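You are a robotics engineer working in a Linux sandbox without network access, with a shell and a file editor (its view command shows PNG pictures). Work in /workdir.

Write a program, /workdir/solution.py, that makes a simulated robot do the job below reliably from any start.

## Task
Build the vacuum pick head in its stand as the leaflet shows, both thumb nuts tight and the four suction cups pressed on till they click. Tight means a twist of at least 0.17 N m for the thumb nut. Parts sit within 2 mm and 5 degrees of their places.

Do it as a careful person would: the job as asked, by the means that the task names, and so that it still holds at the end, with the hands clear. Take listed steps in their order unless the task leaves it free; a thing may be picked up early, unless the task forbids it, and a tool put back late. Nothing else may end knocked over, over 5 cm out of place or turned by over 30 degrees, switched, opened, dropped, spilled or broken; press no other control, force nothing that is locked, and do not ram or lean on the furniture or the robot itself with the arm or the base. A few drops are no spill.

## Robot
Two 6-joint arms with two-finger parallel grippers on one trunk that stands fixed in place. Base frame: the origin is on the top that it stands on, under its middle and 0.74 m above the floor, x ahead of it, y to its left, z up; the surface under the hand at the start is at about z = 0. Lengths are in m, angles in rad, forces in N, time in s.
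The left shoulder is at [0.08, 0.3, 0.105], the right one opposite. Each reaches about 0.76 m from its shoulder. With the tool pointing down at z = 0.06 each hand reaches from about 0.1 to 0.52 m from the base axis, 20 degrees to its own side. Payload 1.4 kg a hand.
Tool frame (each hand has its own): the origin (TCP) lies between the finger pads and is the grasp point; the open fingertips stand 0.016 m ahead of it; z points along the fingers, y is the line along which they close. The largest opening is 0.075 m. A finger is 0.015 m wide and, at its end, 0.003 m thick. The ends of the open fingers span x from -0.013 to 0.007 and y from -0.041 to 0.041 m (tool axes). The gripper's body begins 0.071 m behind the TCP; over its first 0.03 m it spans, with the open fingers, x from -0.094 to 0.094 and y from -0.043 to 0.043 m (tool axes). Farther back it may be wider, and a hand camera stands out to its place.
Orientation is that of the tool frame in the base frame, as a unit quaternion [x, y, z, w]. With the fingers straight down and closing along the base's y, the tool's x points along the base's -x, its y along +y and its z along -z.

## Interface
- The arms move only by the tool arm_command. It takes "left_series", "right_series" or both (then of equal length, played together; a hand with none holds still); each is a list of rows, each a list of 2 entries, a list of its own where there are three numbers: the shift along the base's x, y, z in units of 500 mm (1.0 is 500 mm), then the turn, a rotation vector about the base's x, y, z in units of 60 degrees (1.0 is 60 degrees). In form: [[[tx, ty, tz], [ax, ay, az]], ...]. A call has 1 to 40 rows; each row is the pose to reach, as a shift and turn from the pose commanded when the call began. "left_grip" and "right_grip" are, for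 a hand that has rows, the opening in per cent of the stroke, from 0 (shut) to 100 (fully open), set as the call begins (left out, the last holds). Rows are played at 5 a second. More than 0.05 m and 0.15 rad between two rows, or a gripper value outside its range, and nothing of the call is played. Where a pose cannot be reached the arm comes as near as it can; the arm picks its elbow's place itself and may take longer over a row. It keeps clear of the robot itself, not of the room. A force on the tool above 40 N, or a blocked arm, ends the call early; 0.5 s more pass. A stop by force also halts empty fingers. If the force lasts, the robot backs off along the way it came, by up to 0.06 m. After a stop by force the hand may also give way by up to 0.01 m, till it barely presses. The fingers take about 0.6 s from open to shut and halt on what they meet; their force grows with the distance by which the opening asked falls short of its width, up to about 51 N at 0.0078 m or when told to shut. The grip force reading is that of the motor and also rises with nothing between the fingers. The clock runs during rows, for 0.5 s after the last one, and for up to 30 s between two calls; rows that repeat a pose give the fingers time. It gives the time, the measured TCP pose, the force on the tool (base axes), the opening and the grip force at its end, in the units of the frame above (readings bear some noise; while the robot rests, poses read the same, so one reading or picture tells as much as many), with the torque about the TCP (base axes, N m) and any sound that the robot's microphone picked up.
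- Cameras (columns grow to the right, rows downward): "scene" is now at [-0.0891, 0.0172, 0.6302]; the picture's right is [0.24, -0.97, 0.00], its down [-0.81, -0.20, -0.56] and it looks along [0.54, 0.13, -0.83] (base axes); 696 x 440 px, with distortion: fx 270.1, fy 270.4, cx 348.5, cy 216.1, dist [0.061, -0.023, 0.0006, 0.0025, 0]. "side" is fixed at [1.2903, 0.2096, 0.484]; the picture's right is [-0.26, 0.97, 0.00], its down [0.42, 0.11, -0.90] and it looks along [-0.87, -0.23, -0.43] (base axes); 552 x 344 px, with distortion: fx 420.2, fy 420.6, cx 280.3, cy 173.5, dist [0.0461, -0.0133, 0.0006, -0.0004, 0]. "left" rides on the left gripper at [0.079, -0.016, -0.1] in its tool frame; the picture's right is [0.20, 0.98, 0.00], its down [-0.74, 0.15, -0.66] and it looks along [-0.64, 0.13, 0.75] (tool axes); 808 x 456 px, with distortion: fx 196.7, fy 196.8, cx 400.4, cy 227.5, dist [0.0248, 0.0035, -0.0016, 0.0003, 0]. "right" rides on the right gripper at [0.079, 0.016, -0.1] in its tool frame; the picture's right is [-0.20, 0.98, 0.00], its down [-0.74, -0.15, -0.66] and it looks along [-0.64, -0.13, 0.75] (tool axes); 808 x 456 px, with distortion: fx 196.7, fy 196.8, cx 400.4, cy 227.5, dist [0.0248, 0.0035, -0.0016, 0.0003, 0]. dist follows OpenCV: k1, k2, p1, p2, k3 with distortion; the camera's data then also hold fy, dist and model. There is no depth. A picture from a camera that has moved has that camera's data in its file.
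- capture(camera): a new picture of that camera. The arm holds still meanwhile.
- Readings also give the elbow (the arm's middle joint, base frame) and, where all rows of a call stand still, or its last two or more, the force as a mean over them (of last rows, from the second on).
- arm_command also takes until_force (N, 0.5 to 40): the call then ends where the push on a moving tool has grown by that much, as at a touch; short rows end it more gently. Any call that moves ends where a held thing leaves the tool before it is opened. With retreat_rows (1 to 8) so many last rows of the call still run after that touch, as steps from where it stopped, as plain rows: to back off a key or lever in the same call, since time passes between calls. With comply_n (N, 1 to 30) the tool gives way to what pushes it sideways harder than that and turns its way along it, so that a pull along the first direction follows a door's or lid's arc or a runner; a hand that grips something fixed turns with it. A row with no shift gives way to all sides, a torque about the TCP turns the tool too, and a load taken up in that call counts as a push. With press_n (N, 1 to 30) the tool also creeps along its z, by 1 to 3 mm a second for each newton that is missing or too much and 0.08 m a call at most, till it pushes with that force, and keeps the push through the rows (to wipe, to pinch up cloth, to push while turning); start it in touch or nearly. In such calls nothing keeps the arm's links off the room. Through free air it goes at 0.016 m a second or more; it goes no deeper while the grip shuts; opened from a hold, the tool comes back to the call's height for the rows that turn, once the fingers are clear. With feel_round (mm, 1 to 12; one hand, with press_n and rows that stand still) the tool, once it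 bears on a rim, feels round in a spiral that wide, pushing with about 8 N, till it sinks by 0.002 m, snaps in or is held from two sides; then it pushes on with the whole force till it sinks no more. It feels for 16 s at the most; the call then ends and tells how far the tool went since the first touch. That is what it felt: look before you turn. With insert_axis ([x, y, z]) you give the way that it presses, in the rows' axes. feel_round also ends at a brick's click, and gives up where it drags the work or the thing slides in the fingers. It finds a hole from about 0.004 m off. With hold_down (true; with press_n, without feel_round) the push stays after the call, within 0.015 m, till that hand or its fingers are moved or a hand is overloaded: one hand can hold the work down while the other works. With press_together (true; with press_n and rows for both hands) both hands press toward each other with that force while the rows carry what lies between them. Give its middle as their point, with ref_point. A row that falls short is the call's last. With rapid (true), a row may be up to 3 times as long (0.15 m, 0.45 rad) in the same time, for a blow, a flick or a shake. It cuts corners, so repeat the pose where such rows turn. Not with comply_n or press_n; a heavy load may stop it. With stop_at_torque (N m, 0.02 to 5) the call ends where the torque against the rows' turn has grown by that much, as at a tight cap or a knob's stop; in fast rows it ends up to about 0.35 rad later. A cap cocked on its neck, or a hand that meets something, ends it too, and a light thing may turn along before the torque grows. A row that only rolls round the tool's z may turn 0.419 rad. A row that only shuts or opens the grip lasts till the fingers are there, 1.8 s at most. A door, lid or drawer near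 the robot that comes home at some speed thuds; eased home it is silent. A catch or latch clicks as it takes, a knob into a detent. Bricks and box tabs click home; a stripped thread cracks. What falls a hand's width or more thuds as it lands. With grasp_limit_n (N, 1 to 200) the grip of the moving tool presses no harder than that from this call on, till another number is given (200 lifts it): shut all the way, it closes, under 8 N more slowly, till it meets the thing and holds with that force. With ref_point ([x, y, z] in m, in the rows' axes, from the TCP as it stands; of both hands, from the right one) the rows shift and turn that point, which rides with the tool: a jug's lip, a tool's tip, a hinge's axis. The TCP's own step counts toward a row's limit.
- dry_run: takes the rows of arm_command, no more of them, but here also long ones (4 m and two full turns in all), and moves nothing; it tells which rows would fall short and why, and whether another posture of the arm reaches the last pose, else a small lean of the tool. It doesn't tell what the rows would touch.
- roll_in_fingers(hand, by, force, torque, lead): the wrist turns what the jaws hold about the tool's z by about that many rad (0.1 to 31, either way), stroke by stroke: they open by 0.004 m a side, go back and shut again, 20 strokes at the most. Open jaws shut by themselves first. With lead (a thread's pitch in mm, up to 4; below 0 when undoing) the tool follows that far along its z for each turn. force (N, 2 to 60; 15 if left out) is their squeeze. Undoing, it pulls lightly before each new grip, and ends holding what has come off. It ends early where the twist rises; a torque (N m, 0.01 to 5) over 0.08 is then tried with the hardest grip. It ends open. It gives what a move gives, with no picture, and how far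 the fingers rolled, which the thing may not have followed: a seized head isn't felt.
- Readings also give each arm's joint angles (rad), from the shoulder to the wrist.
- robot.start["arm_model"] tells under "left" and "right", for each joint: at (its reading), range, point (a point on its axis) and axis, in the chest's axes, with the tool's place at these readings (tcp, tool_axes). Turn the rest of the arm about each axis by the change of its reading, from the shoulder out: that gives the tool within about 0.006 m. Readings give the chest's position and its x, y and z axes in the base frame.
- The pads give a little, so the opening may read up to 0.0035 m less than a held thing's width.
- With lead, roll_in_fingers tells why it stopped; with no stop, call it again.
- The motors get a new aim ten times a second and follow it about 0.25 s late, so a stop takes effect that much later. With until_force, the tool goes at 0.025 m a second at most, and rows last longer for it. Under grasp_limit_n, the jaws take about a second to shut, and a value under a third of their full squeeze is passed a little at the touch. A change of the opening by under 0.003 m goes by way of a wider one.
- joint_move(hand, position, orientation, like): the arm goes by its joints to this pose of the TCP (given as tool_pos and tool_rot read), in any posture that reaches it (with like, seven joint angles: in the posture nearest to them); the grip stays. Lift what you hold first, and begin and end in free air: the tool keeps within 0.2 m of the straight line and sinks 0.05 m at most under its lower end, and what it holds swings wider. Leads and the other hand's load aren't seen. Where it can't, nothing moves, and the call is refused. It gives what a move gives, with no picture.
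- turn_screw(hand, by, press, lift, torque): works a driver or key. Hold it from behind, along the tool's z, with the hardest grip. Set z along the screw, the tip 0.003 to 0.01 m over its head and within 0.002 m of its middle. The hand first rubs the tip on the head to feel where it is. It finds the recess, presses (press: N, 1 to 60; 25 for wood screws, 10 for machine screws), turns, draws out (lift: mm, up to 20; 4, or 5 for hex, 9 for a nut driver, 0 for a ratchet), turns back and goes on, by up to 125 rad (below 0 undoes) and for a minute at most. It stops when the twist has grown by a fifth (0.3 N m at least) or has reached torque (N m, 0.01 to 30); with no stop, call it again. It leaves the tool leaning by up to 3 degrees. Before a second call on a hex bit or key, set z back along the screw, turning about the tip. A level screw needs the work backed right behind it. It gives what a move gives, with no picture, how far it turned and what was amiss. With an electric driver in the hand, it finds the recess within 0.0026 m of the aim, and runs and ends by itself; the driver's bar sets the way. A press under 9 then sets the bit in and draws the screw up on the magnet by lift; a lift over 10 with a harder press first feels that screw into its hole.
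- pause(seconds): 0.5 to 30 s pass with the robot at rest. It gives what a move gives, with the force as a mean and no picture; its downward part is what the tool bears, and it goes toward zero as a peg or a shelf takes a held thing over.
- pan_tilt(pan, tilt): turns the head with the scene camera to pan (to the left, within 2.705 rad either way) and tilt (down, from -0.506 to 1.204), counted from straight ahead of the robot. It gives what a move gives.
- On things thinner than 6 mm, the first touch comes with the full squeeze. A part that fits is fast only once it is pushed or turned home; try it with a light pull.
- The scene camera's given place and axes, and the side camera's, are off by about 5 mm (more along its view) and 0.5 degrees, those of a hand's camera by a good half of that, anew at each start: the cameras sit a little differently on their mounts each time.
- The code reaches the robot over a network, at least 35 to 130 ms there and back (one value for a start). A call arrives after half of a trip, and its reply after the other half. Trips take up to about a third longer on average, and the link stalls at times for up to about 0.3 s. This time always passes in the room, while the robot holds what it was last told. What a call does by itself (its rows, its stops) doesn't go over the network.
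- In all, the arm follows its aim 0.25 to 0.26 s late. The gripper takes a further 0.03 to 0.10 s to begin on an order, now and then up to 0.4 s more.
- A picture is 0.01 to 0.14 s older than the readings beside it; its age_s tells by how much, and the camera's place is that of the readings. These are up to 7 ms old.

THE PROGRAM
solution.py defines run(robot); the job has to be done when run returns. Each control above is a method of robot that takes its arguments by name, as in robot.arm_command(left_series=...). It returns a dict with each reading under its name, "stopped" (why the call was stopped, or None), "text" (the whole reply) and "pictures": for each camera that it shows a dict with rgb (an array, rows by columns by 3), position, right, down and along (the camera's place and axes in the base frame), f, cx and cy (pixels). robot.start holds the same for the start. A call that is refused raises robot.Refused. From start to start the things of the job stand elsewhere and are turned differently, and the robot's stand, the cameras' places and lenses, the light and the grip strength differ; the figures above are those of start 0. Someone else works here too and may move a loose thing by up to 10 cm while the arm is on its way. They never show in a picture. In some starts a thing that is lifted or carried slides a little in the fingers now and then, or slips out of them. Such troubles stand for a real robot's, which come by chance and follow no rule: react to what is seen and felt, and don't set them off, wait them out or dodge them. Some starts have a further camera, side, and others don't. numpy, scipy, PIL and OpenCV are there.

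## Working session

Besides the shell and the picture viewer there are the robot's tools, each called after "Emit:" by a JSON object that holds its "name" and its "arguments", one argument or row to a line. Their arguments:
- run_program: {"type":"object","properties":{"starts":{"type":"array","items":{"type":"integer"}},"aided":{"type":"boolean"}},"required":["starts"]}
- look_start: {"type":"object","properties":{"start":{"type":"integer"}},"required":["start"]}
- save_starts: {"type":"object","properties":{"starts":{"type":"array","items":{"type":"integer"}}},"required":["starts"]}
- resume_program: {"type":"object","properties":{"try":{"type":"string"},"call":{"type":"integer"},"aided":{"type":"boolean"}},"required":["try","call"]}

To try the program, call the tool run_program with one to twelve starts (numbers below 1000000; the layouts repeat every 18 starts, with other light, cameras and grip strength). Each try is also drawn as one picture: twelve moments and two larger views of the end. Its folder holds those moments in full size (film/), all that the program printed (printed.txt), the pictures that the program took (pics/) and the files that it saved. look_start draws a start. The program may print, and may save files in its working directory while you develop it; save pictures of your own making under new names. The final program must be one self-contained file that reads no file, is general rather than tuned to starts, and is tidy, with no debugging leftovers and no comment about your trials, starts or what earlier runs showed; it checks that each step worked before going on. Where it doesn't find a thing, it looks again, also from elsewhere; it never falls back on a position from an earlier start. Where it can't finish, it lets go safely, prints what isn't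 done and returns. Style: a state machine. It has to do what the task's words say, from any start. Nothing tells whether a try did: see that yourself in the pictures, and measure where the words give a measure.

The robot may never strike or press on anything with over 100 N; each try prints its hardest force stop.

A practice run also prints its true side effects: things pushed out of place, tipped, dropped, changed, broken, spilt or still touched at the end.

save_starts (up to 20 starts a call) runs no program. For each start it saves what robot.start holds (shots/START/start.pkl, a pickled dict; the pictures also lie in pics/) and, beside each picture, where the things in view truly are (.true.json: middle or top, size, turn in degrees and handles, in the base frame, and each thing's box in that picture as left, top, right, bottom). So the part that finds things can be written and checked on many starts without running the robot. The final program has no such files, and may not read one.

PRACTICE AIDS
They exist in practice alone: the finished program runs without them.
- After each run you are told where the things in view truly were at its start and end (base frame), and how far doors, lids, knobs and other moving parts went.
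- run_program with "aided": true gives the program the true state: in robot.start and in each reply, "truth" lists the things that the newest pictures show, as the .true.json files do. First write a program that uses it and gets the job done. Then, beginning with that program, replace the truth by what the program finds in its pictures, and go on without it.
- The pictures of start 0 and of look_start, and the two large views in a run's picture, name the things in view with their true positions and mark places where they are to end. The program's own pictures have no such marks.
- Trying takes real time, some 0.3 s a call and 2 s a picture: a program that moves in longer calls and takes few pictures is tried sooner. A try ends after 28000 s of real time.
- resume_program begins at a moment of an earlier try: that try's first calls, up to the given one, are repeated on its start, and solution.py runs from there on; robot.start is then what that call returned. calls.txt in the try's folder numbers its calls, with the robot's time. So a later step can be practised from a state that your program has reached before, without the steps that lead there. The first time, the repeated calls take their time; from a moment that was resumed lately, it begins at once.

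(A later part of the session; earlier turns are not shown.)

View /workdir/pics/m0.png

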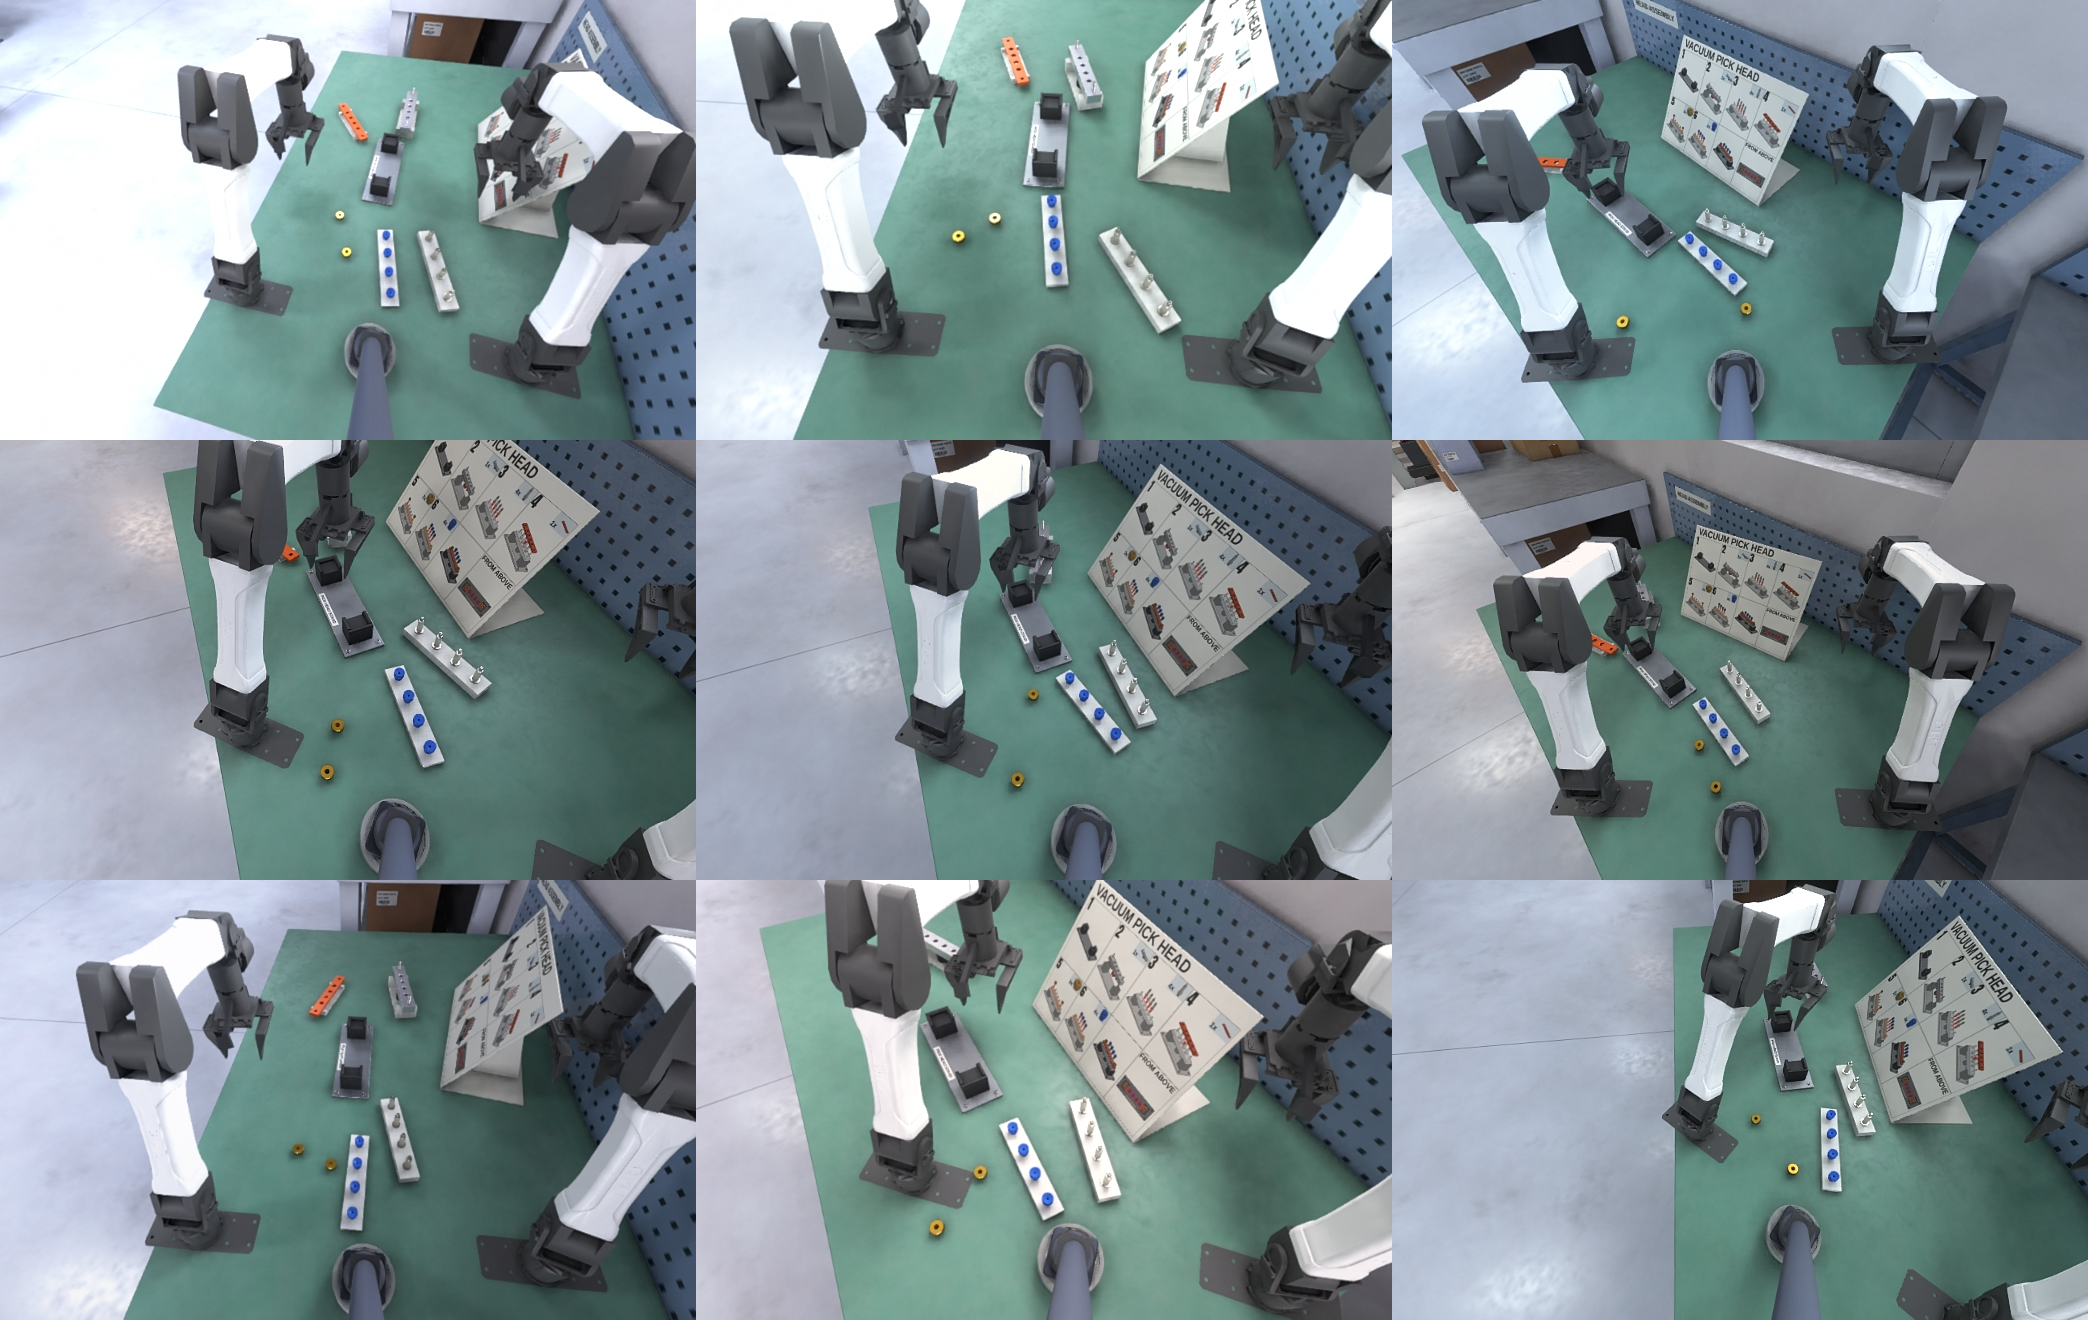

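View /workdir/pics/m1.png

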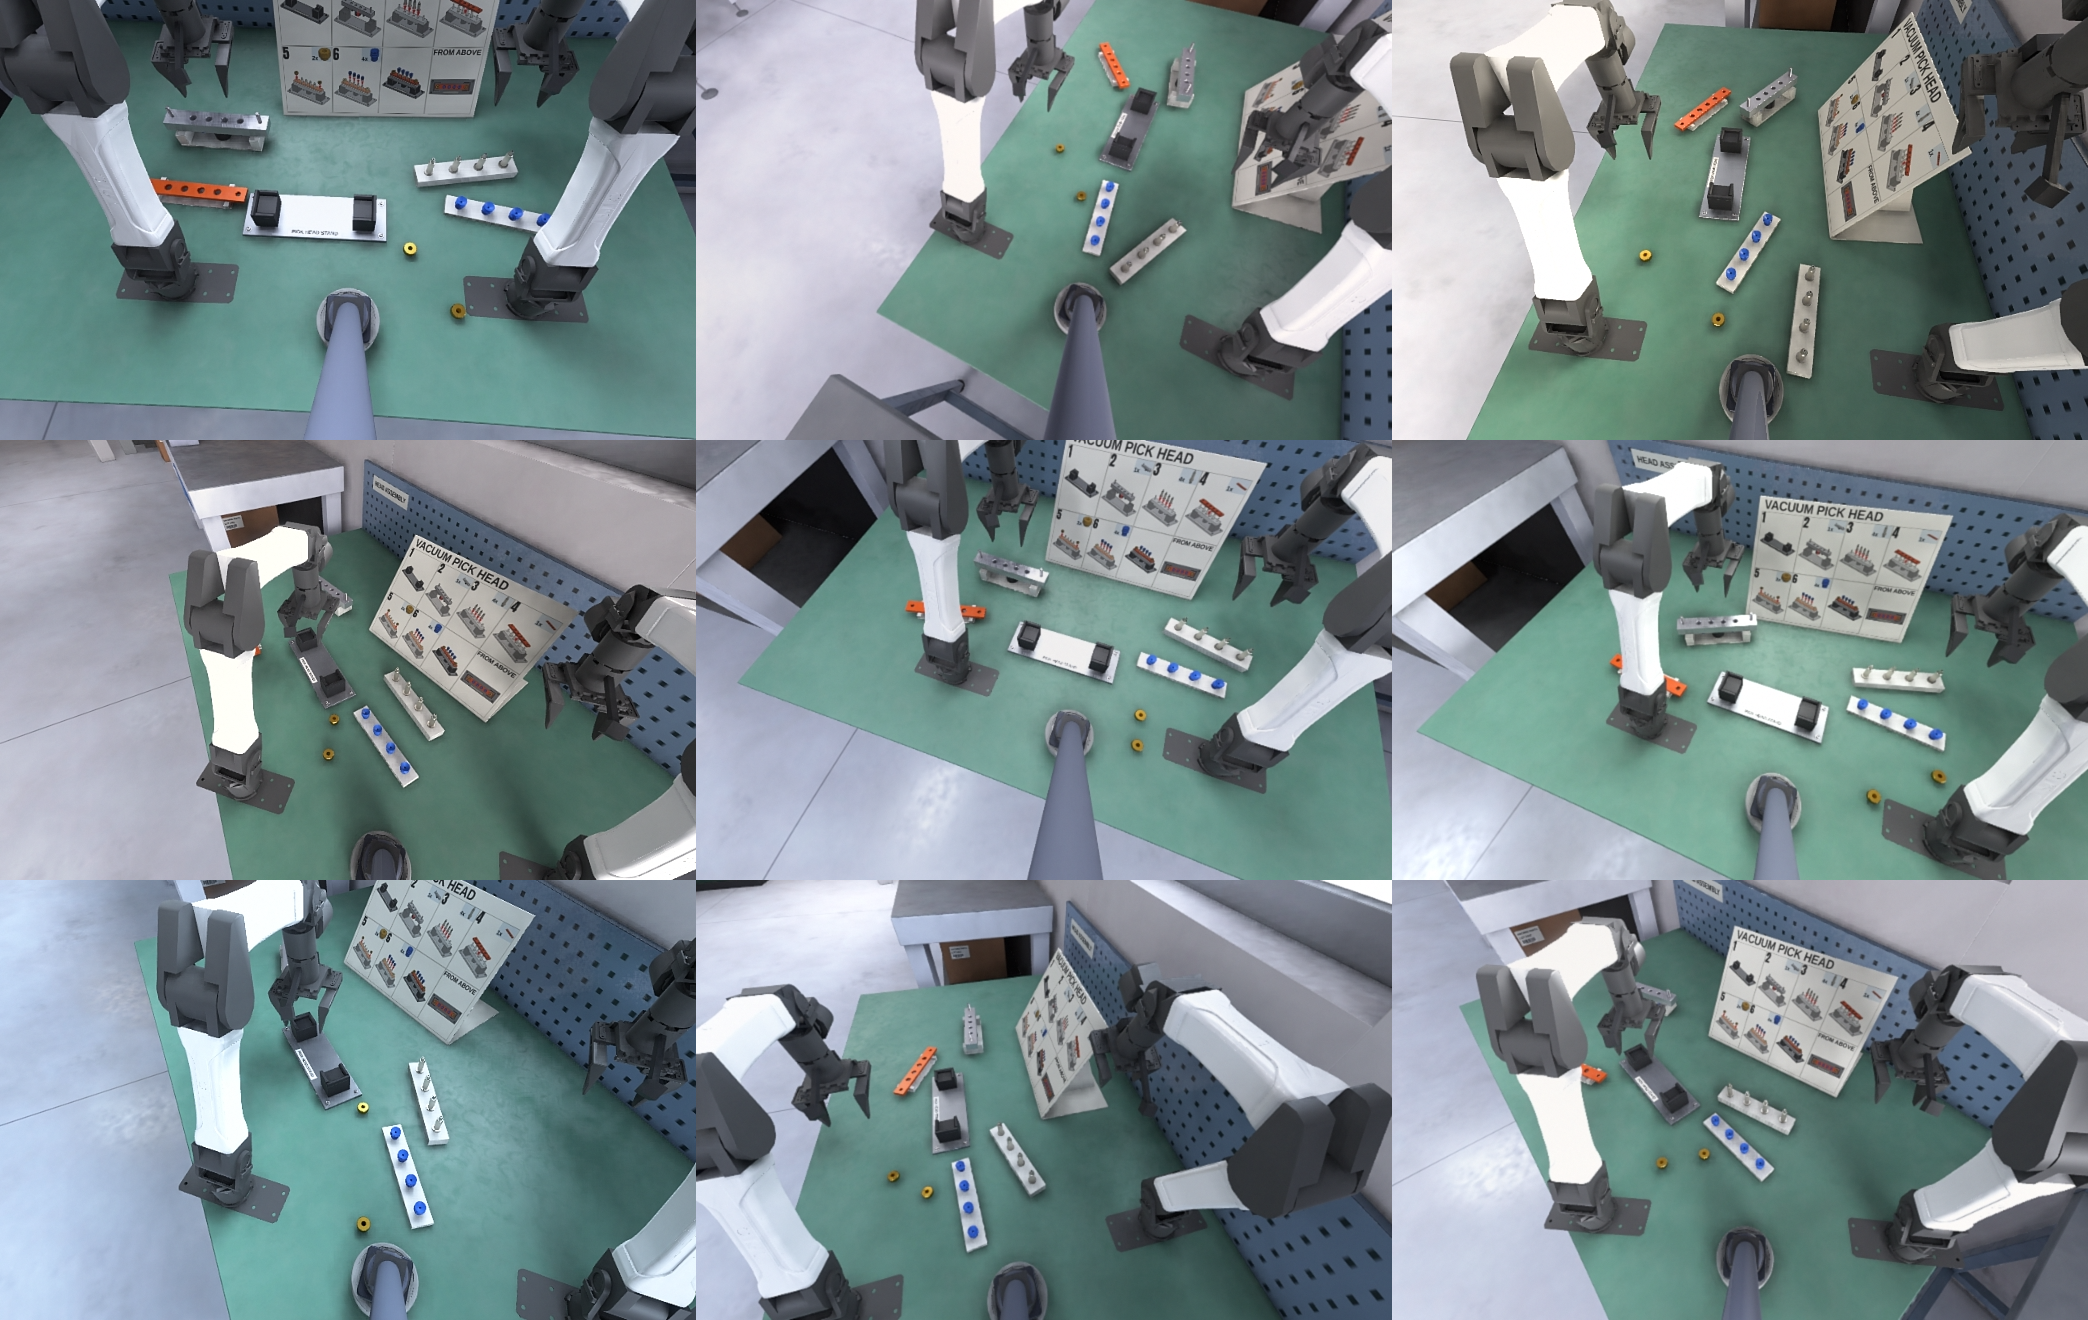

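Emit:
{"name": "look_start", "arguments": {
  "start": 9
}}

```text
time: 0.0
left_tool_pos: [0.3976, 0.2936, 0.1146]
left_tool_rot: [-0.002, 1.0, -0.006, -0.006]
left_contact_force: [-0.5, -0.5, -0.2]
left_moment: [-0.02, -0.04, 0.0]
left_width: 0.075
left_finger_force: 0.0
left_joint angles: [0.01, 0.44, 0.0, 1.33, 1.384, 1.559, 0.014]
left_elbow: [0.1901, 0.2999, 0.3453]
right_tool_pos: [0.398, -0.295, 0.1225]
right_tool_rot: [0.004, 1.0, 0.005, -0.01]
right_contact_force: [0.1, 0.7, 0.1]
right_moment: [-0.02, -0.01, 0.01]
right_width: 0.075
right_finger_force: 0.0
right_joint angles: [0.007, 0.452, 0.0, 1.283, 1.426, 1.559, 0.014]
right_elbow: [0.1943, -0.2966, 0.3442]
chest position: [-0.0, 0.0002, 0.1049]
chest axes: [[1.0, 0.0, 0.0], [0.0, 1.0, 0.0], [0.0, 0.0, 1.0]]
head pan, tilt: [0.044, 1.112]
pictures: runs/002_start9/pics/000_scene.png, runs/002_start9/pics/000_right.png, runs/002_start9/pics/000_left.png, runs/002_start9/pics/000_side.png
```

```bash
cd /workdir; python3 -c "
from PIL import Image
ims=[Image.open(f'/workdir/shots/{s}/pics/000_side.png') for s in range(18)]
W,H=ims[0].size
print([i.size for i in ims])
m=Image.new('RGB',(W*4,H*5))
for i in range(18): m.paste(ims[i],((i%4)*W,(i//4)*H))
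m.save(f'/workdir/pics/m0.png')
"
```

```text
[(552, 344), (552, 344), (552, 344), (552, 344), (552, 344), (552, 344), (552, 344), (552, 344), (552, 344), (552, 344), (552, 344), (552, 344), (552, 344), (552, 344), (552, 344), (552, 344), (552, 344), (552, 344)]
```

View /workdir/pics/m0.png

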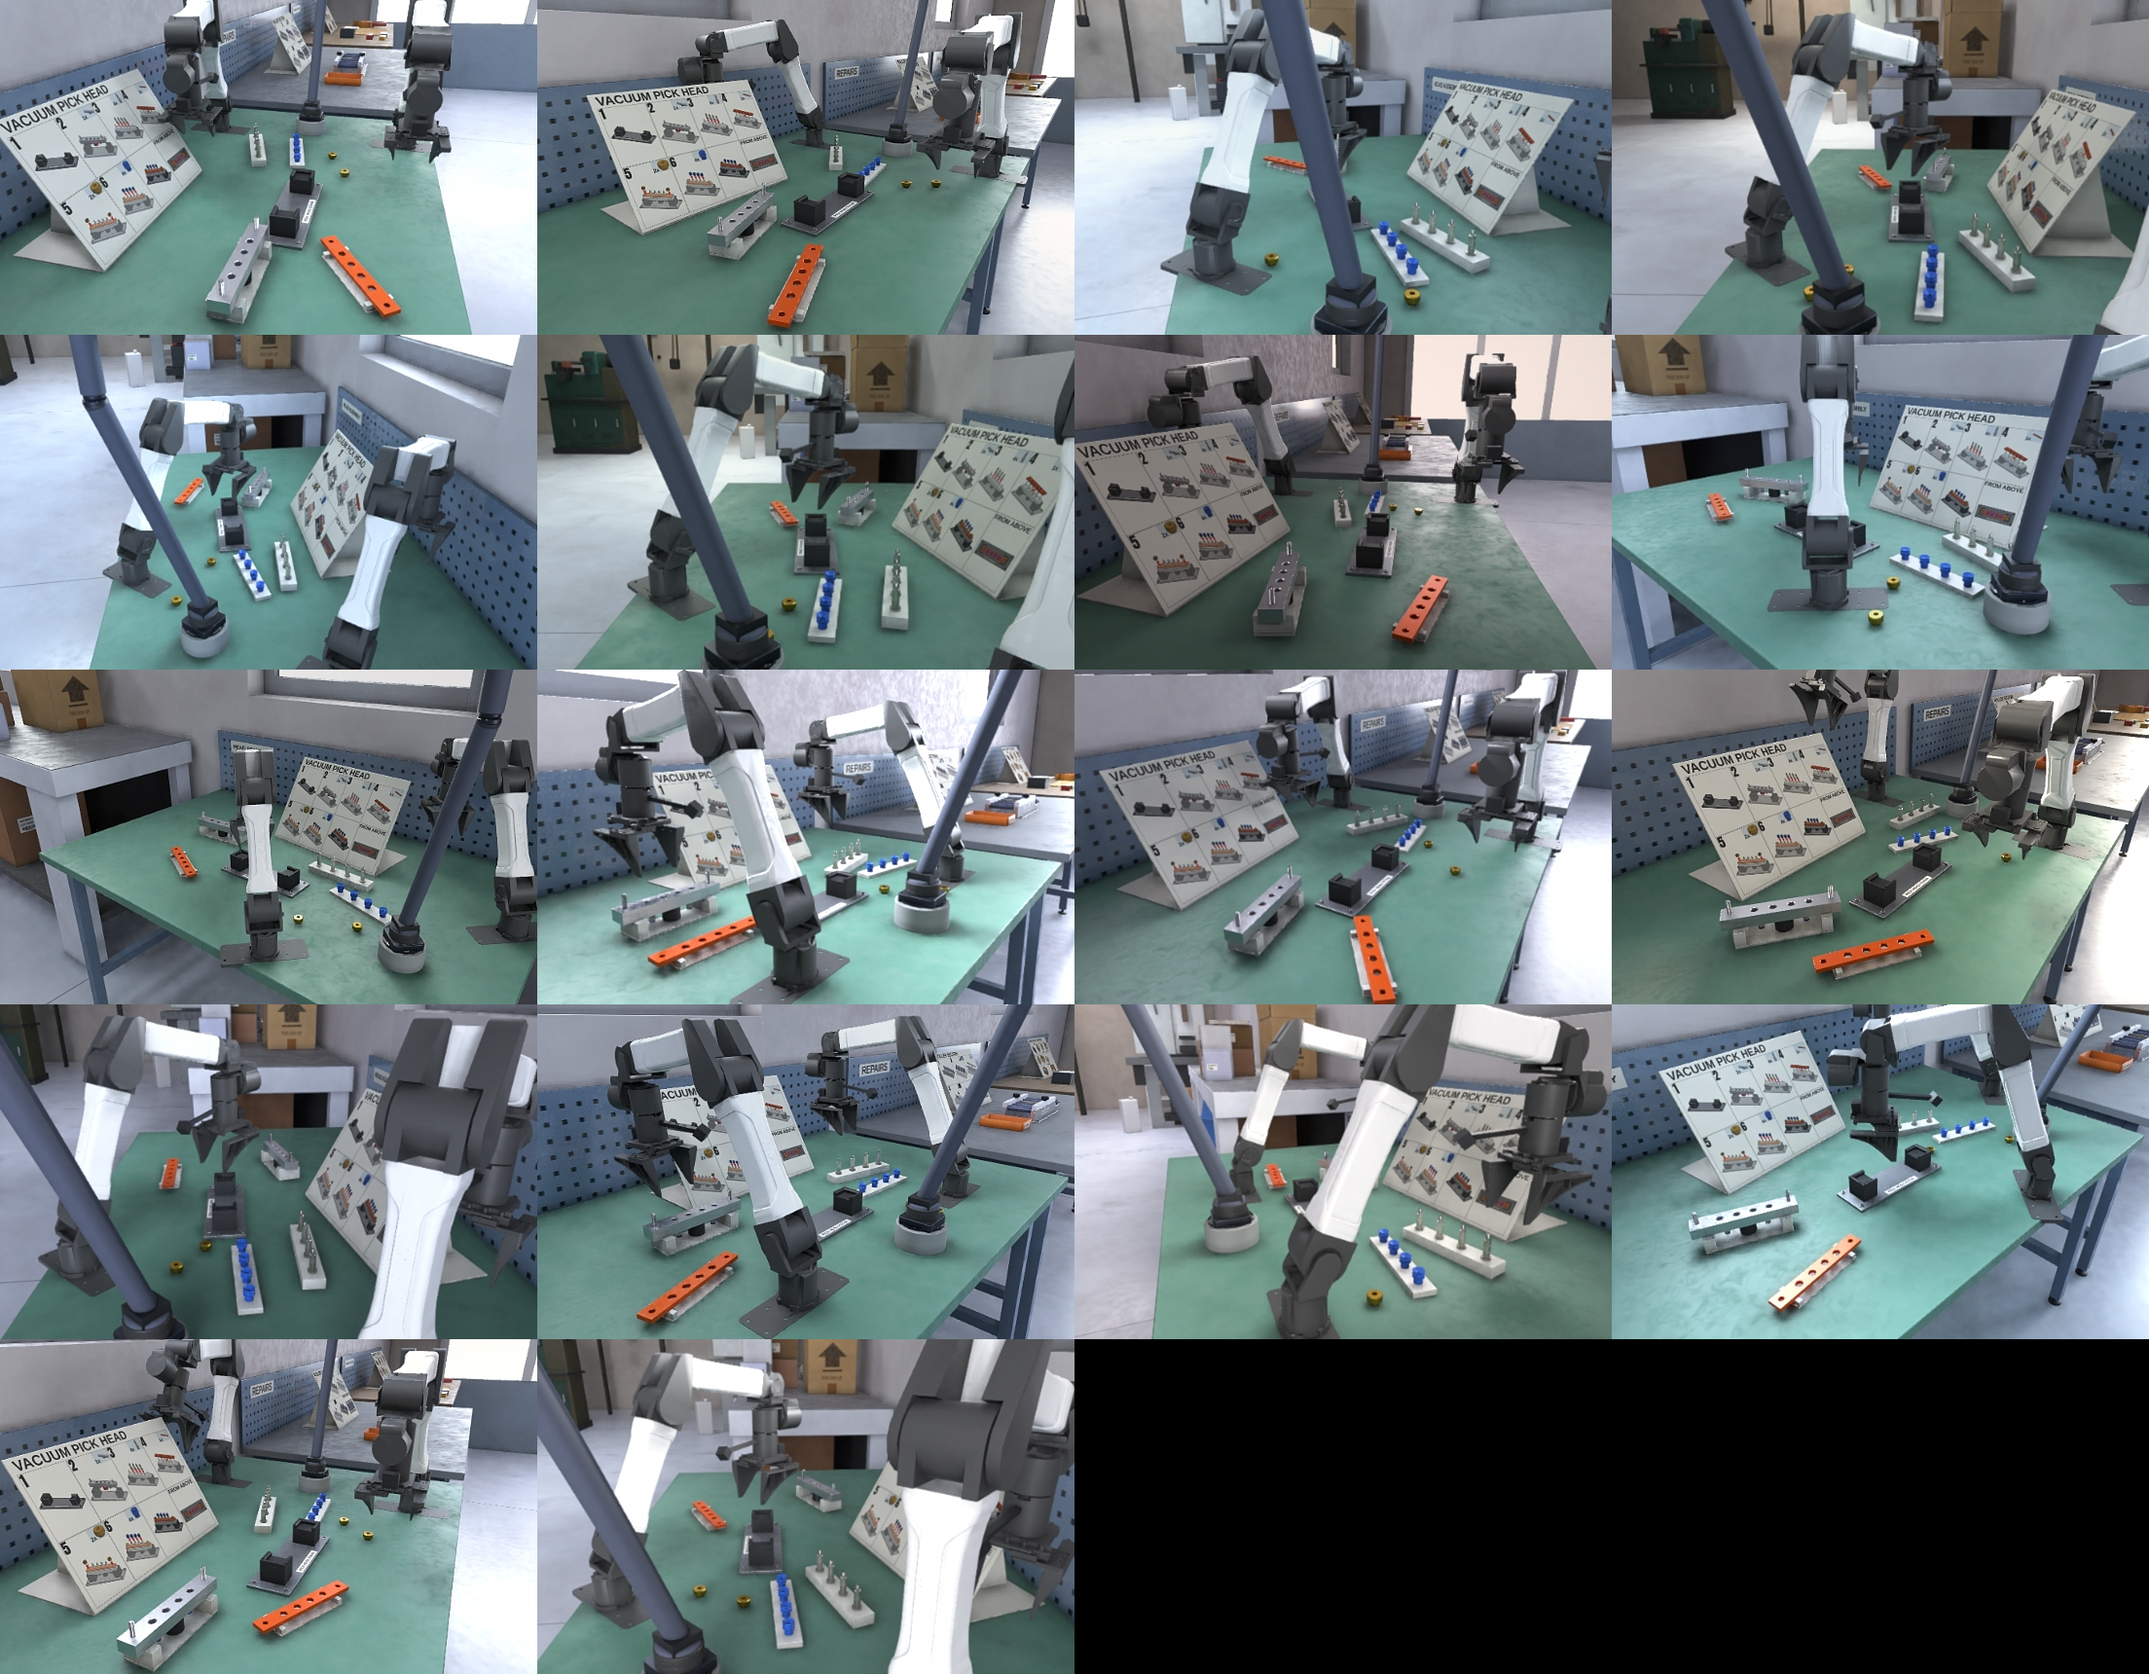

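View /workdir/runs/002_start9/pics/000_scene.png

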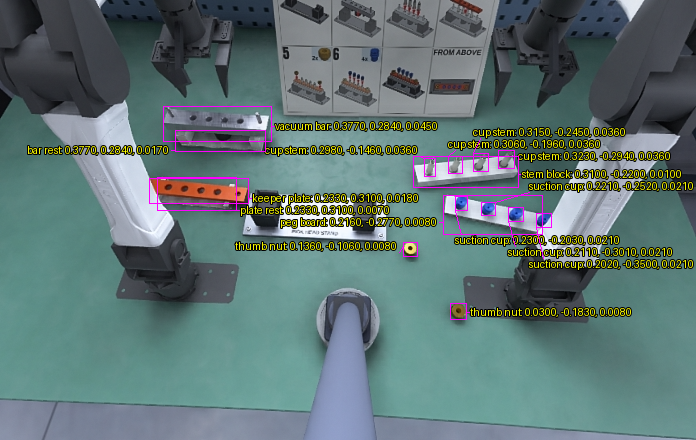

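View /workdir/runs/002_start9/pics/000_left.png

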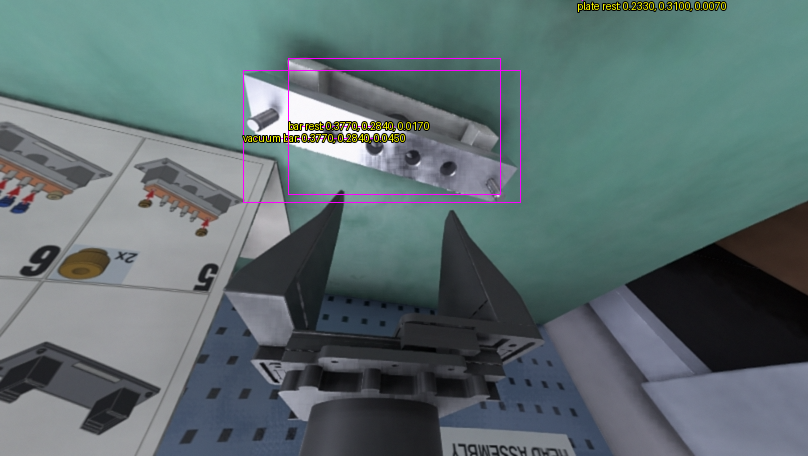

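View /workdir/shots/9/pics/000_right.png

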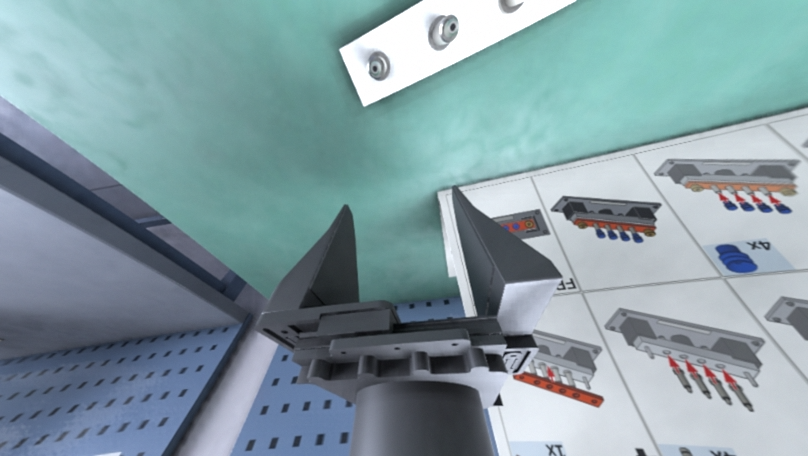

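```bash
mkdir -p /workdir/dev && cd /workdir/dev && cat > util.py <<'EOF'
import numpy as np, cv2, json, pickle, os
from PIL import Image
from scipy.spatial.transform import Rotation as Rot
def load_pic(path):
    j=json.load(open(path.replace('.png','.json')))
    p={k:(np.array(v) if isinstance(v,list) else v) for k,v in j.items()}
    p['rgb']=np.array(Image.open(path).convert('RGB'))
    return p
def K_of(p): return np.array([[p['f'],0,p['cx']],[0,p.get('fy',p['f']),p['cy']],[0,0,1.]])
def R_of(p): return np.column_stack([p['right'],p['down'],p['along']])
def rays(p,uv):
    uv=np.asarray(uv,float).reshape(-1,1,2)
    n=cv2.undistortPoints(uv,K_of(p),np.array(p['dist'],float)).reshape(-1,2)
    return np.c_[n,np.ones(len(n))]@R_of(p).T
def back(p,uv,z):
    d=rays(p,uv); o=np.array(p['position'])
    return o+d*((z-o[2])/d[:,2])[:,None]
def crop(path,box,scale,out,rot=False):
    im=Image.open(path).convert('RGB').crop(box)
    im=im.resize((int(im.width*scale),int(im.height*scale)),Image.BICUBIC)
    if rot: im=im.rotate(180)
    im.save(out)
def montage(paths,cols,out,box=None,scale=1,rot=False,label=True):
    from PIL import ImageDraw
    ims=[]
    for p in paths:
        im=Image.open(p).convert('RGB') if isinstance(p,str) else Image.fromarray(p)
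        if box: im=im.crop(box)
        if scale!=1: im=im.resize((int(im.width*scale),int(im.height*scale)),Image.BICUBIC)
        if rot: im=im.rotate(180)
        if label and isinstance(p,str): ImageDraw.Draw(im).text((3,3),os.path.basename(p),fill=(255,255,0))
        ims.append(im)
    W=max(i.width for i in ims);H=max(i.height for i in ims)
    m=Image.new('RGB',(W*cols,H*((len(ims)+cols-1)//cols)))
    for i,im in enumerate(ims): m.paste(im,((i%cols)*W,(i//cols)*H))
    m.save(out)
EOF
python3 -c "
from util import *
p=load_pic('../shots/9/pics/000_scene.png')
print(back(p,[[284,114],[475,117]],0))
print(back(p,[[245,237],[386,240],[386,199],[250,194]],0.006))
print(back(p,[[348,322]],0.0))
for s in range(18):
    st=pickle.load(open(f'../shots/{s}/start.pkl','rb'))
    print(s,[ (c,round(p['f'],1),p['cx'],p['cy'],p['rgb'].shape[:2]) for c,p in st['pictures'].items()], st['pictures']['scene']['position'])
"

```

```text
[[ 0.46186102  0.17369857  0.        ]
 [ 0.4696553  -0.25603975  0.        ]]
[[ 0.1551747   0.20836147  0.006     ]
 [ 0.16043188 -0.05650477  0.006     ]
 [ 0.24825415 -0.056838    0.006     ]
 [ 0.24784283  0.21448812  0.006     ]]
[[0.00998085 0.008308   0.        ]]
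0 [('scene', 270.1, 348.5, 216.1, (440, 696)), ('right', 196.7, 400.4, 227.5, (456, 808)), ('left', 196.7, 400.4, 227.5, (456, 808)), ('side', 420.2, 280.3, 173.5, (344, 552))] [-0.0891  0.0172  0.6302]
1 [('scene', 356.6, 348.5, 216.1, (440, 696)), ('right', 196.7, 400.4, 227.5, (456, 808)), ('left', 196.7, 400.4, 227.5, (456, 808)), ('side', 399.0, 280.3, 173.5, (344, 552))] [-0.0881  0.0052  0.6294]
2 [('scene', 298.6, 348.5, 216.1, (440, 696)), ('right', 196.7, 400.4, 227.5, (456, 808)), ('left', 196.7, 400.4, 227.5, (456, 808)), ('side', 435.6, 280.3, 173.5, (344, 552))] [-0.0841 -0.0036  0.634 ]
3 [('scene', 357.4, 348.5, 216.1, (440, 696)), ('right', 196.7, 400.4, 227.5, (456, 808)), ('left', 196.7, 400.4, 227.5, (456, 808)), ('side', 458.5, 280.3, 173.5, (344, 552))] [-0.0938  0.0292  0.6296]
4 [('scene', 336.3, 348.5, 216.1, (440, 696)), ('right', 196.7, 400.4, 227.5, (456, 808)), ('left', 196.7, 400.4, 227.5, (456, 808)), ('side', 458.5, 280.3, 173.5, (344, 552))] [-0.0912  0.0284  0.6321]
5 [('scene', 265.1, 348.5, 216.1, (440, 696)), ('right', 196.7, 400.4, 227.5, (456, 808)), ('left', 196.7, 400.4, 227.5, (456, 808)), ('side', 458.5, 280.3, 173.5, (344, 552))] [-0.0803  0.0033  0.6392]
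6 [('scene', 321.4, 348.5, 216.1, (440, 696)), ('right', 196.7, 400.4, 227.5, (456, 808)), ('left', 196.7, 400.4, 227.5, (456, 808)), ('side', 423.2, 280.3, 173.5, (344, 552))] [-0.0839  0.0063  0.6344]
7 [('scene', 358.0, 348.5, 216.1, (440, 696)), ('right', 196.7, 400.4, 227.5, (456, 808)), ('left', 196.7, 400.4, 227.5, (456, 808)), ('side', 442.6, 280.3, 173.5, (344, 552))] [-0.0922  0.0199  0.6278]
8 [('scene', 275.4, 348.5, 216.1, (440, 696)), ('right', 196.7, 400.4, 227.5, (456, 808)), ('left', 196.7, 400.4, 227.5, (456, 808)), ('side', 458.5, 280.3, 173.5, (344, 552))] [-0.1044  0.0431  0.6275]
9 [('scene', 353.6, 348.5, 216.1, (440, 696)), ('right', 196.7, 400.4, 227.5, (456, 808)), ('left', 196.7, 400.4, 227.5, (456, 808)), ('side', 458.5, 280.3, 173.5, (344, 552))] [-0.0962  0.0027  0.6212]
10 [('scene', 279.0, 348.5, 216.1, (440, 696)), ('right', 196.7, 400.4, 227.5, (456, 808)), ('left', 196.7, 400.4, 227.5, (456, 808)), ('side', 412.5, 280.3, 173.5, (344, 552))] [-0.1023  0.0278  0.6214]
11 [('scene', 342.9, 348.5, 216.1, (440, 696)), ('right', 196.7, 400.4, 227.5, (456, 808)), ('left', 196.7, 400.4, 227.5, (456, 808)), ('side', 407.2, 280.3, 173.5, (344, 552))] [-0.086   0.0083  0.632 ]
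12 [('scene', 290.1, 348.5, 216.1, (440, 696)), ('right', 196.7, 400.4, 227.5, (456, 808)), ('left', 196.7, 400.4, 227.5, (456, 808)), ('side', 458.5, 280.3, 173.5, (344, 552))] [-0.0827  0.0244  0.641 ]
13 [('scene', 270.8, 348.5, 216.1, (440, 696)), ('right', 196.7, 400.4, 227.5, (456, 808)), ('left', 196.7, 400.4, 227.5, (456, 808)), ('side', 458.5, 280.3, 173.5, (344, 552))] [-0.1015  0.0207  0.6197]
14 [('scene', 291.4, 348.5, 216.1, (440, 696)), ('right', 196.7, 400.4, 227.5, (456, 808)), ('left', 196.7, 400.4, 227.5, (456, 808)), ('side', 417.7, 280.3, 173.5, (344, 552))] [-0.0915  0.0259  0.6306]
15 [('scene', 346.1, 348.5, 216.1, (440, 696)), ('right', 196.7, 400.4, 227.5, (456, 808)), ('left', 196.7, 400.4, 227.5, (456, 808)), ('side', 434.2, 280.3, 173.5, (344, 552))] [-0.0899  0.0242  0.6318]
16 [('scene', 288.2, 348.5, 216.1, (440, 696)), ('right', 196.7, 400.4, 227.5, (456, 808)), ('left', 196.7, 400.4, 227.5, (456, 808)), ('side', 458.5, 280.3, 173.5, (344, 552))] [-0.0819 -0.0194  0.6401]
17 [('scene', 296.1, 348.5, 216.1, (440, 696)), ('right', 196.7, 400.4, 227.5, (456, 808)), ('left', 196.7, 400.4, 227.5, (456, 808)), ('side', 458.5, 280.3, 173.5, (344, 552))] [-0.085  0.007  0.633]
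```

```bash
cd /workdir && cat > dev/base0.py <<'EOF'
import numpy as np, time, pickle
from scipy.spatial.transform import Rotation as Rot
DOWN=Rot.from_matrix(np.diag([-1.,1,-1]))
def tool_rot(yaw=0,pitch=0):
    return Rot.from_euler('z',yaw,degrees=True)*Rot.from_euler('y',-pitch,degrees=True)*DOWN
class Arm:
    def __init__(s,robot,hand):
        s.r=robot;s.h=hand;s.last=robot.start
        s.p=np.array(s.last[hand+'_tool_pos']);s.R=Rot.from_quat(s.last[hand+'_tool_rot'])
    def meas(s): return np.array(s.last[s.h+'_tool_pos']),Rot.from_quat(s.last[s.h+'_tool_rot'])
    def go(s,p=None,R=None,grip=None,step=0.03,astep=0.12,hold=0,verbose=False,**kw):
        p=s.p if p is None else np.array(p,float);R=s.R if R is None else R
        d=p-s.p;w=(R*s.R.inv()).as_rotvec()
        n=max(1,int(np.ceil(max(np.linalg.norm(d)/step,np.linalg.norm(w)/astep))))
        n=min(n,40-hold)
        rows=[[(d*k/n/0.5).tolist(),(w*k/n/(np.pi/3)).tolist()] for k in list(range(1,n+1))+[n]*hold]
        a={s.h+'_series':rows}
        if grip is not None:a[s.h+'_grip']=grip
        t=time.time()
        s.last=s.r.arm_command(**a,**kw)
        s.p=p;s.R=R
        mp,mR=s.meas()
        print(s.h,'cmd',p.round(4),'err mm',((mp-p)*1000).round(1),'rot err',np.degrees((mR*R.inv()).as_rotvec()).round(2),'F',s.last[s.h+'_contact_force'],'stop',s.last['stopped'],'t',s.last['time'],'pics',list(s.last.get('pictures',{})),round(time.time()-t,2))
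        if verbose: print(s.last['text'])
        return s.last
EOF
cat dev/base0.py > solution.py; cat >> solution.py <<'EOF'
def run(robot):
    a=Arm(robot,'right')
    a.go([0.33,-0.2,0.2],tool_rot(0,0),verbose=True)
    print({k:v for k,v in a.last.items() if k not in('pictures','text')})
    for z,x in [(0.19,0.47),(0.06,0.42)]:
        for y in [-0.19,-0.09,0.01,0.11][::(1 if z>0.1 else -1)]:
            a.go([x,y,z],tool_rot(0,40),hold=2)
            t=time.time()
            r=robot.capture(camera='right')
            print('capture',time.time()-t,r['time'],list(r['pictures']))
    print(r['text'])
    a.go([0.33,-0.2,0.2],tool_rot(0,0))
    r=robot.pan_tilt(pan=0,tilt=0.8)
    print(r['text'],list(r['pictures']))
    r=robot.dry_run(right_series=[[[1.0,0,0],[0,0,0]],[[0.2,0,0],[0,0,0]]])
    print(r)
    print([m for m in dir(robot)])
EOF
```

```text
(no output)
```

Emit:
{"name": "run_program", "arguments": {
  "starts": [9]
}}

```text
start 9: the program crashed; ended at 4 s after 3 calls; force stops 0; side effects: none; picture: runs/003_start9/film.png
truly, at the start (base frame, m): vacuum bar middle [0.377, 0.284, 0.045], turned -91.0 degrees; keeper plate middle [0.233, 0.31, 0.018], turned -93.0 degrees; cup stem middle [0.298, -0.146, 0.036], turned -81.0 degrees; cup stem middle [0.306, -0.196, 0.036], turned -81.0 degrees; cup stem middle [0.315, -0.245, 0.036], turned -81.0 degrees; cup stem middle [0.323, -0.294, 0.036], turned -81.0 degrees; suction cup middle [0.23, -0.203, 0.021], turned -101.0 degrees; suction cup middle [0.221, -0.252, 0.021], turned -101.0 degrees; suction cup middle [0.211, -0.301, 0.021], turned -101.0 degrees; suction cup middle [0.202, -0.35, 0.021], turned -101.0 degrees; thumb nut middle [0.136, -0.106, 0.008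], turned 31.0 degrees; thumb nut middle [0.03, -0.183, 0.008], turned 2.0 degrees; bar rest middle [0.377, 0.284, 0.017], turned -91.0 degrees; stem block middle [0.31, -0.22, 0.01], turned -81.0 degrees; plate rest middle [0.233, 0.31, 0.007], turned -93.0 degrees; peg board middle [0.216, -0.277, 0.008], turned -101.0 degrees
truly, at the end (base frame, m): vacuum bar middle [0.377, 0.284, 0.045], turned -91.0 degrees; keeper plate middle [0.233, 0.31, 0.018], turned -93.0 degrees; cup stem middle [0.298, -0.146, 0.036], turned -81.0 degrees; cup stem middle [0.306, -0.196, 0.036], turned -81.0 degrees; cup stem middle [0.315, -0.245, 0.036], turned -81.0 degrees; cup stem middle [0.323, -0.294, 0.036], turned -81.0 degrees; suction cup middle [0.23, -0.203, 0.021], turned -101.0 degrees; suction cup middle [0.221, -0.252, 0.021], turned -101.0 degrees; suction cup middle [0.211, -0.301, 0.021], turned -101.0 degrees; suction cup middle [0.202, -0.35, 0.021], turned -101.0 degrees; thumb nut middle [0.136, -0.106, 0.008], turned 31.0 degrees; thumb nut middle [0.03, -0.183, 0.008], turned 2.0 degrees; bar rest middle [0.377, 0.284, 0.017], turned -91.0 degrees; plate rest middle [0.233, 0.31, 0.007], turned -93.0 degrees; leaflet middle [0.546, -0.041, 0.133], turned -88.0 degrees; stem block middle [0.31, -0.22, 0.01], turned -81.0 degrees
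left_tool_rot: [-0.002, 1.0, -0.006, -0.006]
left_contact_force: [-0.2, 0.0, 0.8]
left_moment: [-0.01, 0.02, -0.01]
left_width: 0.075
left_finger_force: 0.1
left_joint angles: [0.01, 0.44, 0.0, 1.33, 1.384, 1.557, 0.014]
left_elbow: [0.1901, 0.2999, 0.3453]
right_tool_pos: [0.3598, -0.2365, 0.1631]
right_tool_rot: [-0.006, 1.0, 0.006, -0.003]
right_contact_force: [6.8, 1.1, 2.5]
right_moment: [0.05, -0.02, 0.03]
right_width: 0.075
right_finger_force: 0.1
right_joint angles: [0.178, 0.321, 0.0, 1.3, 1.525, 1.557, 0.166]
right_elbow: [0.1631, -0.2823, 0.3558]
right hand out of reach, approached as far as the arm can: row 4 (row 4: joint 4 at its end (1 is at the shoulder); short by 0.029 m and 0.0 rad)
right joints allow a turn about the tool's z of: [1.92, -2.269]
chest position: [-0.0, 0.0002, 0.1049]
chest axes: [[1.0, 0.0, 0.0], [0.0, 1.0, 0.0], [0.0, 0.0, 1.0]]
head pan, tilt: [0.044, 1.112]
{'stopped': None, 'time': 1.4, 'left_tool_pos': [0.3976, 0.2934, 0.1146], 'left_tool_rot': [-0.002, 1.0, -0.006, -0.006], 'left_contact_force': [-0.2, 0.0, 0.8], 'left_moment': [-0.01, 0.02, -0.01], 'left_width': 0.075, 'left_finger_force': 0.1, 'left_joint angles': [0.01, 0.44, 0.0, 1.33, 1.384, 1.557, 0.014], 'left_elbow': [0.1901, 0.2999, 0.3453], 'right_tool_pos': [0.3598, -0.2365, 0.1631], 'right_tool_rot': [-0.006, 1.0, 0.006, -0.003], 'right_contact_force': [6.8, 1.1, 2.5], 'right_moment': [0.05, -0.02, 0.03], 'right_width': 0.075, 'right_finger_force': 0.1, 'right_joint angles': [0.178, 0.321, 0.0, 1.3, 1.525, 1.557, 0.166], 'right_elbow': [0.1631, -0.2823, 0.3558], 'right hand out of reach, approached as far as the arm can': 'row 4 (row 4: joint 4 at its end (1 is at the shoulder); short by 0.029 m and 0.0 rad)', "right joints allow a turn about the tool's z of": [1.92, -2.269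], 'chest position': [-0.0, 0.0002, 0.1049], 'chest axes': [[1.0, 0.0, 0.0], [0.0, 1.0, 0.0], [0.0, 0.0, 1.0]], 'head pan, tilt': [0.044, 1.112]}
right cmd [ 0.47 -0.19  0.19] err mm [ 25.7 -37.5 -40.6] rot err [ 0.8   1.57 -0.2 ] F [6.9, 0.7, 2.6] stop None t 3.6 pics [] 1.27
Traceback (most recent call last):
  File "solution.py", line 35, in run
    print('capture',time.time()-t,r['time'],list(r['pictures']))
                                  ~^^^^^^^^
KeyError: 'time'
```

```bash
cd /workdir/dev && python3 -c "
from util import *
np.set_printoptions(precision=4,suppress=True,linewidth=200)
for s in [0,9,11]:
  st=pickle.load(open(f'../shots/{s}/start.pkl','rb'))
  for h in ['left','right']:
    m=st['arm_model'][h]
    at=np.array(m['at']);P=np.array(m['point']);A=np.array(m['axis'])
    # bring to q=ref
    ref=np.array([0,0,0,np.pi/2,0,np.pi/2,0])
    T=np.eye(4);pts=[];ax=[]
    for i in range(7):
        pts.append(T[:3,:3]@P[i]+T[:3,3]);ax.append(T[:3,:3]@A[i])
        if i==2: continue
        R=Rot.from_rotvec(A[i]/np.linalg.norm(A[i])*(ref[i]-at[i])).as_matrix()
        M=np.eye(4);M[:3,:3]=R;M[:3,3]=P[i]-R@P[i]
        T=T@M
    print(s,h);print(np.c_[np.array(pts),np.array(ax)]);print(T[:3,:3]@m['tcp']+T[:3,3]);print(T[:3,:3]@np.array(m['tool_axes']).T)
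"

```

```text
0 left
[[ 0.06    0.3    -0.0409  0.      0.     -1.    ]
 [ 0.08    0.3     0.      0.      1.      0.    ]
 [ 0.08    0.3     0.      0.      0.      0.    ]
 [ 0.08    0.2999  0.2641  0.      1.      0.    ]
 [ 0.325   0.3     0.3241  0.      1.      0.    ]
 [ 0.399   0.3     0.3636 -0.     -0.      1.    ]
 [ 0.4343  0.3     0.3241 -1.      0.0001 -0.    ]]
[0.5653 0.2999 0.2801]
[[-0.      0.0001  1.    ]
 [ 0.      1.     -0.0001]
 [-1.      0.0001  0.    ]]
0 right
[[ 0.06   -0.3    -0.0409  0.      0.      1.    ]
 [ 0.08   -0.3     0.      0.      1.      0.    ]
 [ 0.08   -0.3     0.      0.      0.      0.    ]
 [ 0.08   -0.3     0.264   0.      1.     -0.    ]
 [ 0.3249 -0.3     0.324   0.      1.     -0.    ]
 [ 0.399  -0.3     0.3635  0.0001  0.     -0.9999]
 [ 0.4343 -0.3     0.3241  1.     -0.0001  0.    ]]
[ 0.5652 -0.3     0.2801]
[[ 0.0001  0.0001  1.    ]
 [ 0.0001  1.     -0.0001]
 [-1.      0.0001  0.    ]]
9 left
[[ 0.06    0.3    -0.0409  0.      0.     -1.    ]
 [ 0.08    0.3     0.      0.0001  1.      0.    ]
 [ 0.08    0.3     0.      0.      0.      0.    ]
 [ 0.08    0.3     0.264   0.0001  1.     -0.    ]
 [ 0.325   0.3     0.324   0.0001  1.     -0.    ]
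 [ 0.399   0.3     0.3636  0.     -0.      1.    ]
 [ 0.4343  0.3     0.3241 -1.      0.     -0.    ]]
[0.5653 0.2999 0.28  ]
[[ 0.0001  0.0001  1.    ]
 [-0.0001  1.     -0.    ]
 [-1.     -0.      0.    ]]
9 right
[[ 0.06   -0.3    -0.0409  0.      0.      1.    ]
 [ 0.08   -0.2999  0.     -0.0001  1.      0.    ]
 [ 0.08   -0.2999  0.      0.      0.      0.    ]
 [ 0.08   -0.3     0.2641 -0.0001  1.      0.    ]
 [ 0.325  -0.2999  0.324  -0.0001  1.     -0.    ]
 [ 0.3991 -0.3     0.3636 -0.0001 -0.     -1.    ]
 [ 0.4343 -0.3     0.324   1.      0.0001 -0.0001]]
[ 0.5653 -0.3     0.28  ]
[[-0.0001 -0.0001  1.    ]
 [-0.      1.      0.0001]
 [-1.      0.0001 -0.0001]]
11 left
[[ 0.06    0.3    -0.0409  0.      0.     -1.    ]
 [ 0.08    0.3     0.     -0.      1.      0.    ]
 [ 0.08    0.3     0.      0.      0.      0.    ]
 [ 0.08    0.3     0.264  -0.      1.      0.    ]
 [ 0.325   0.3     0.3241 -0.      1.      0.    ]
 [ 0.3991  0.3     0.3635  0.0001 -0.      1.    ]
 [ 0.4343  0.3     0.324  -1.      0.      0.0001]]
[0.5653 0.3    0.28  ]
[[-0.0001 -0.0001  1.    ]
 [ 0.0001  1.     -0.    ]
 [-1.      0.0001 -0.0001]]
11 right
[[ 0.06   -0.3    -0.0409  0.      0.      1.    ]
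 [ 0.08   -0.3     0.     -0.      1.      0.    ]
 [ 0.08   -0.3     0.      0.      0.      0.    ]
 [ 0.08   -0.3     0.2641 -0.      1.     -0.    ]
 [ 0.3249 -0.2999  0.3241 -0.      1.     -0.    ]
 [ 0.3989 -0.3     0.3636  0.0002 -0.     -1.    ]
 [ 0.4342 -0.2999  0.3241  1.      0.0001  0.0003]]
[ 0.5652 -0.3     0.2801]
[[ 0.0002 -0.0001  1.    ]
 [-0.0001  1.      0.0001]
 [-1.     -0.      0.0003]]
```

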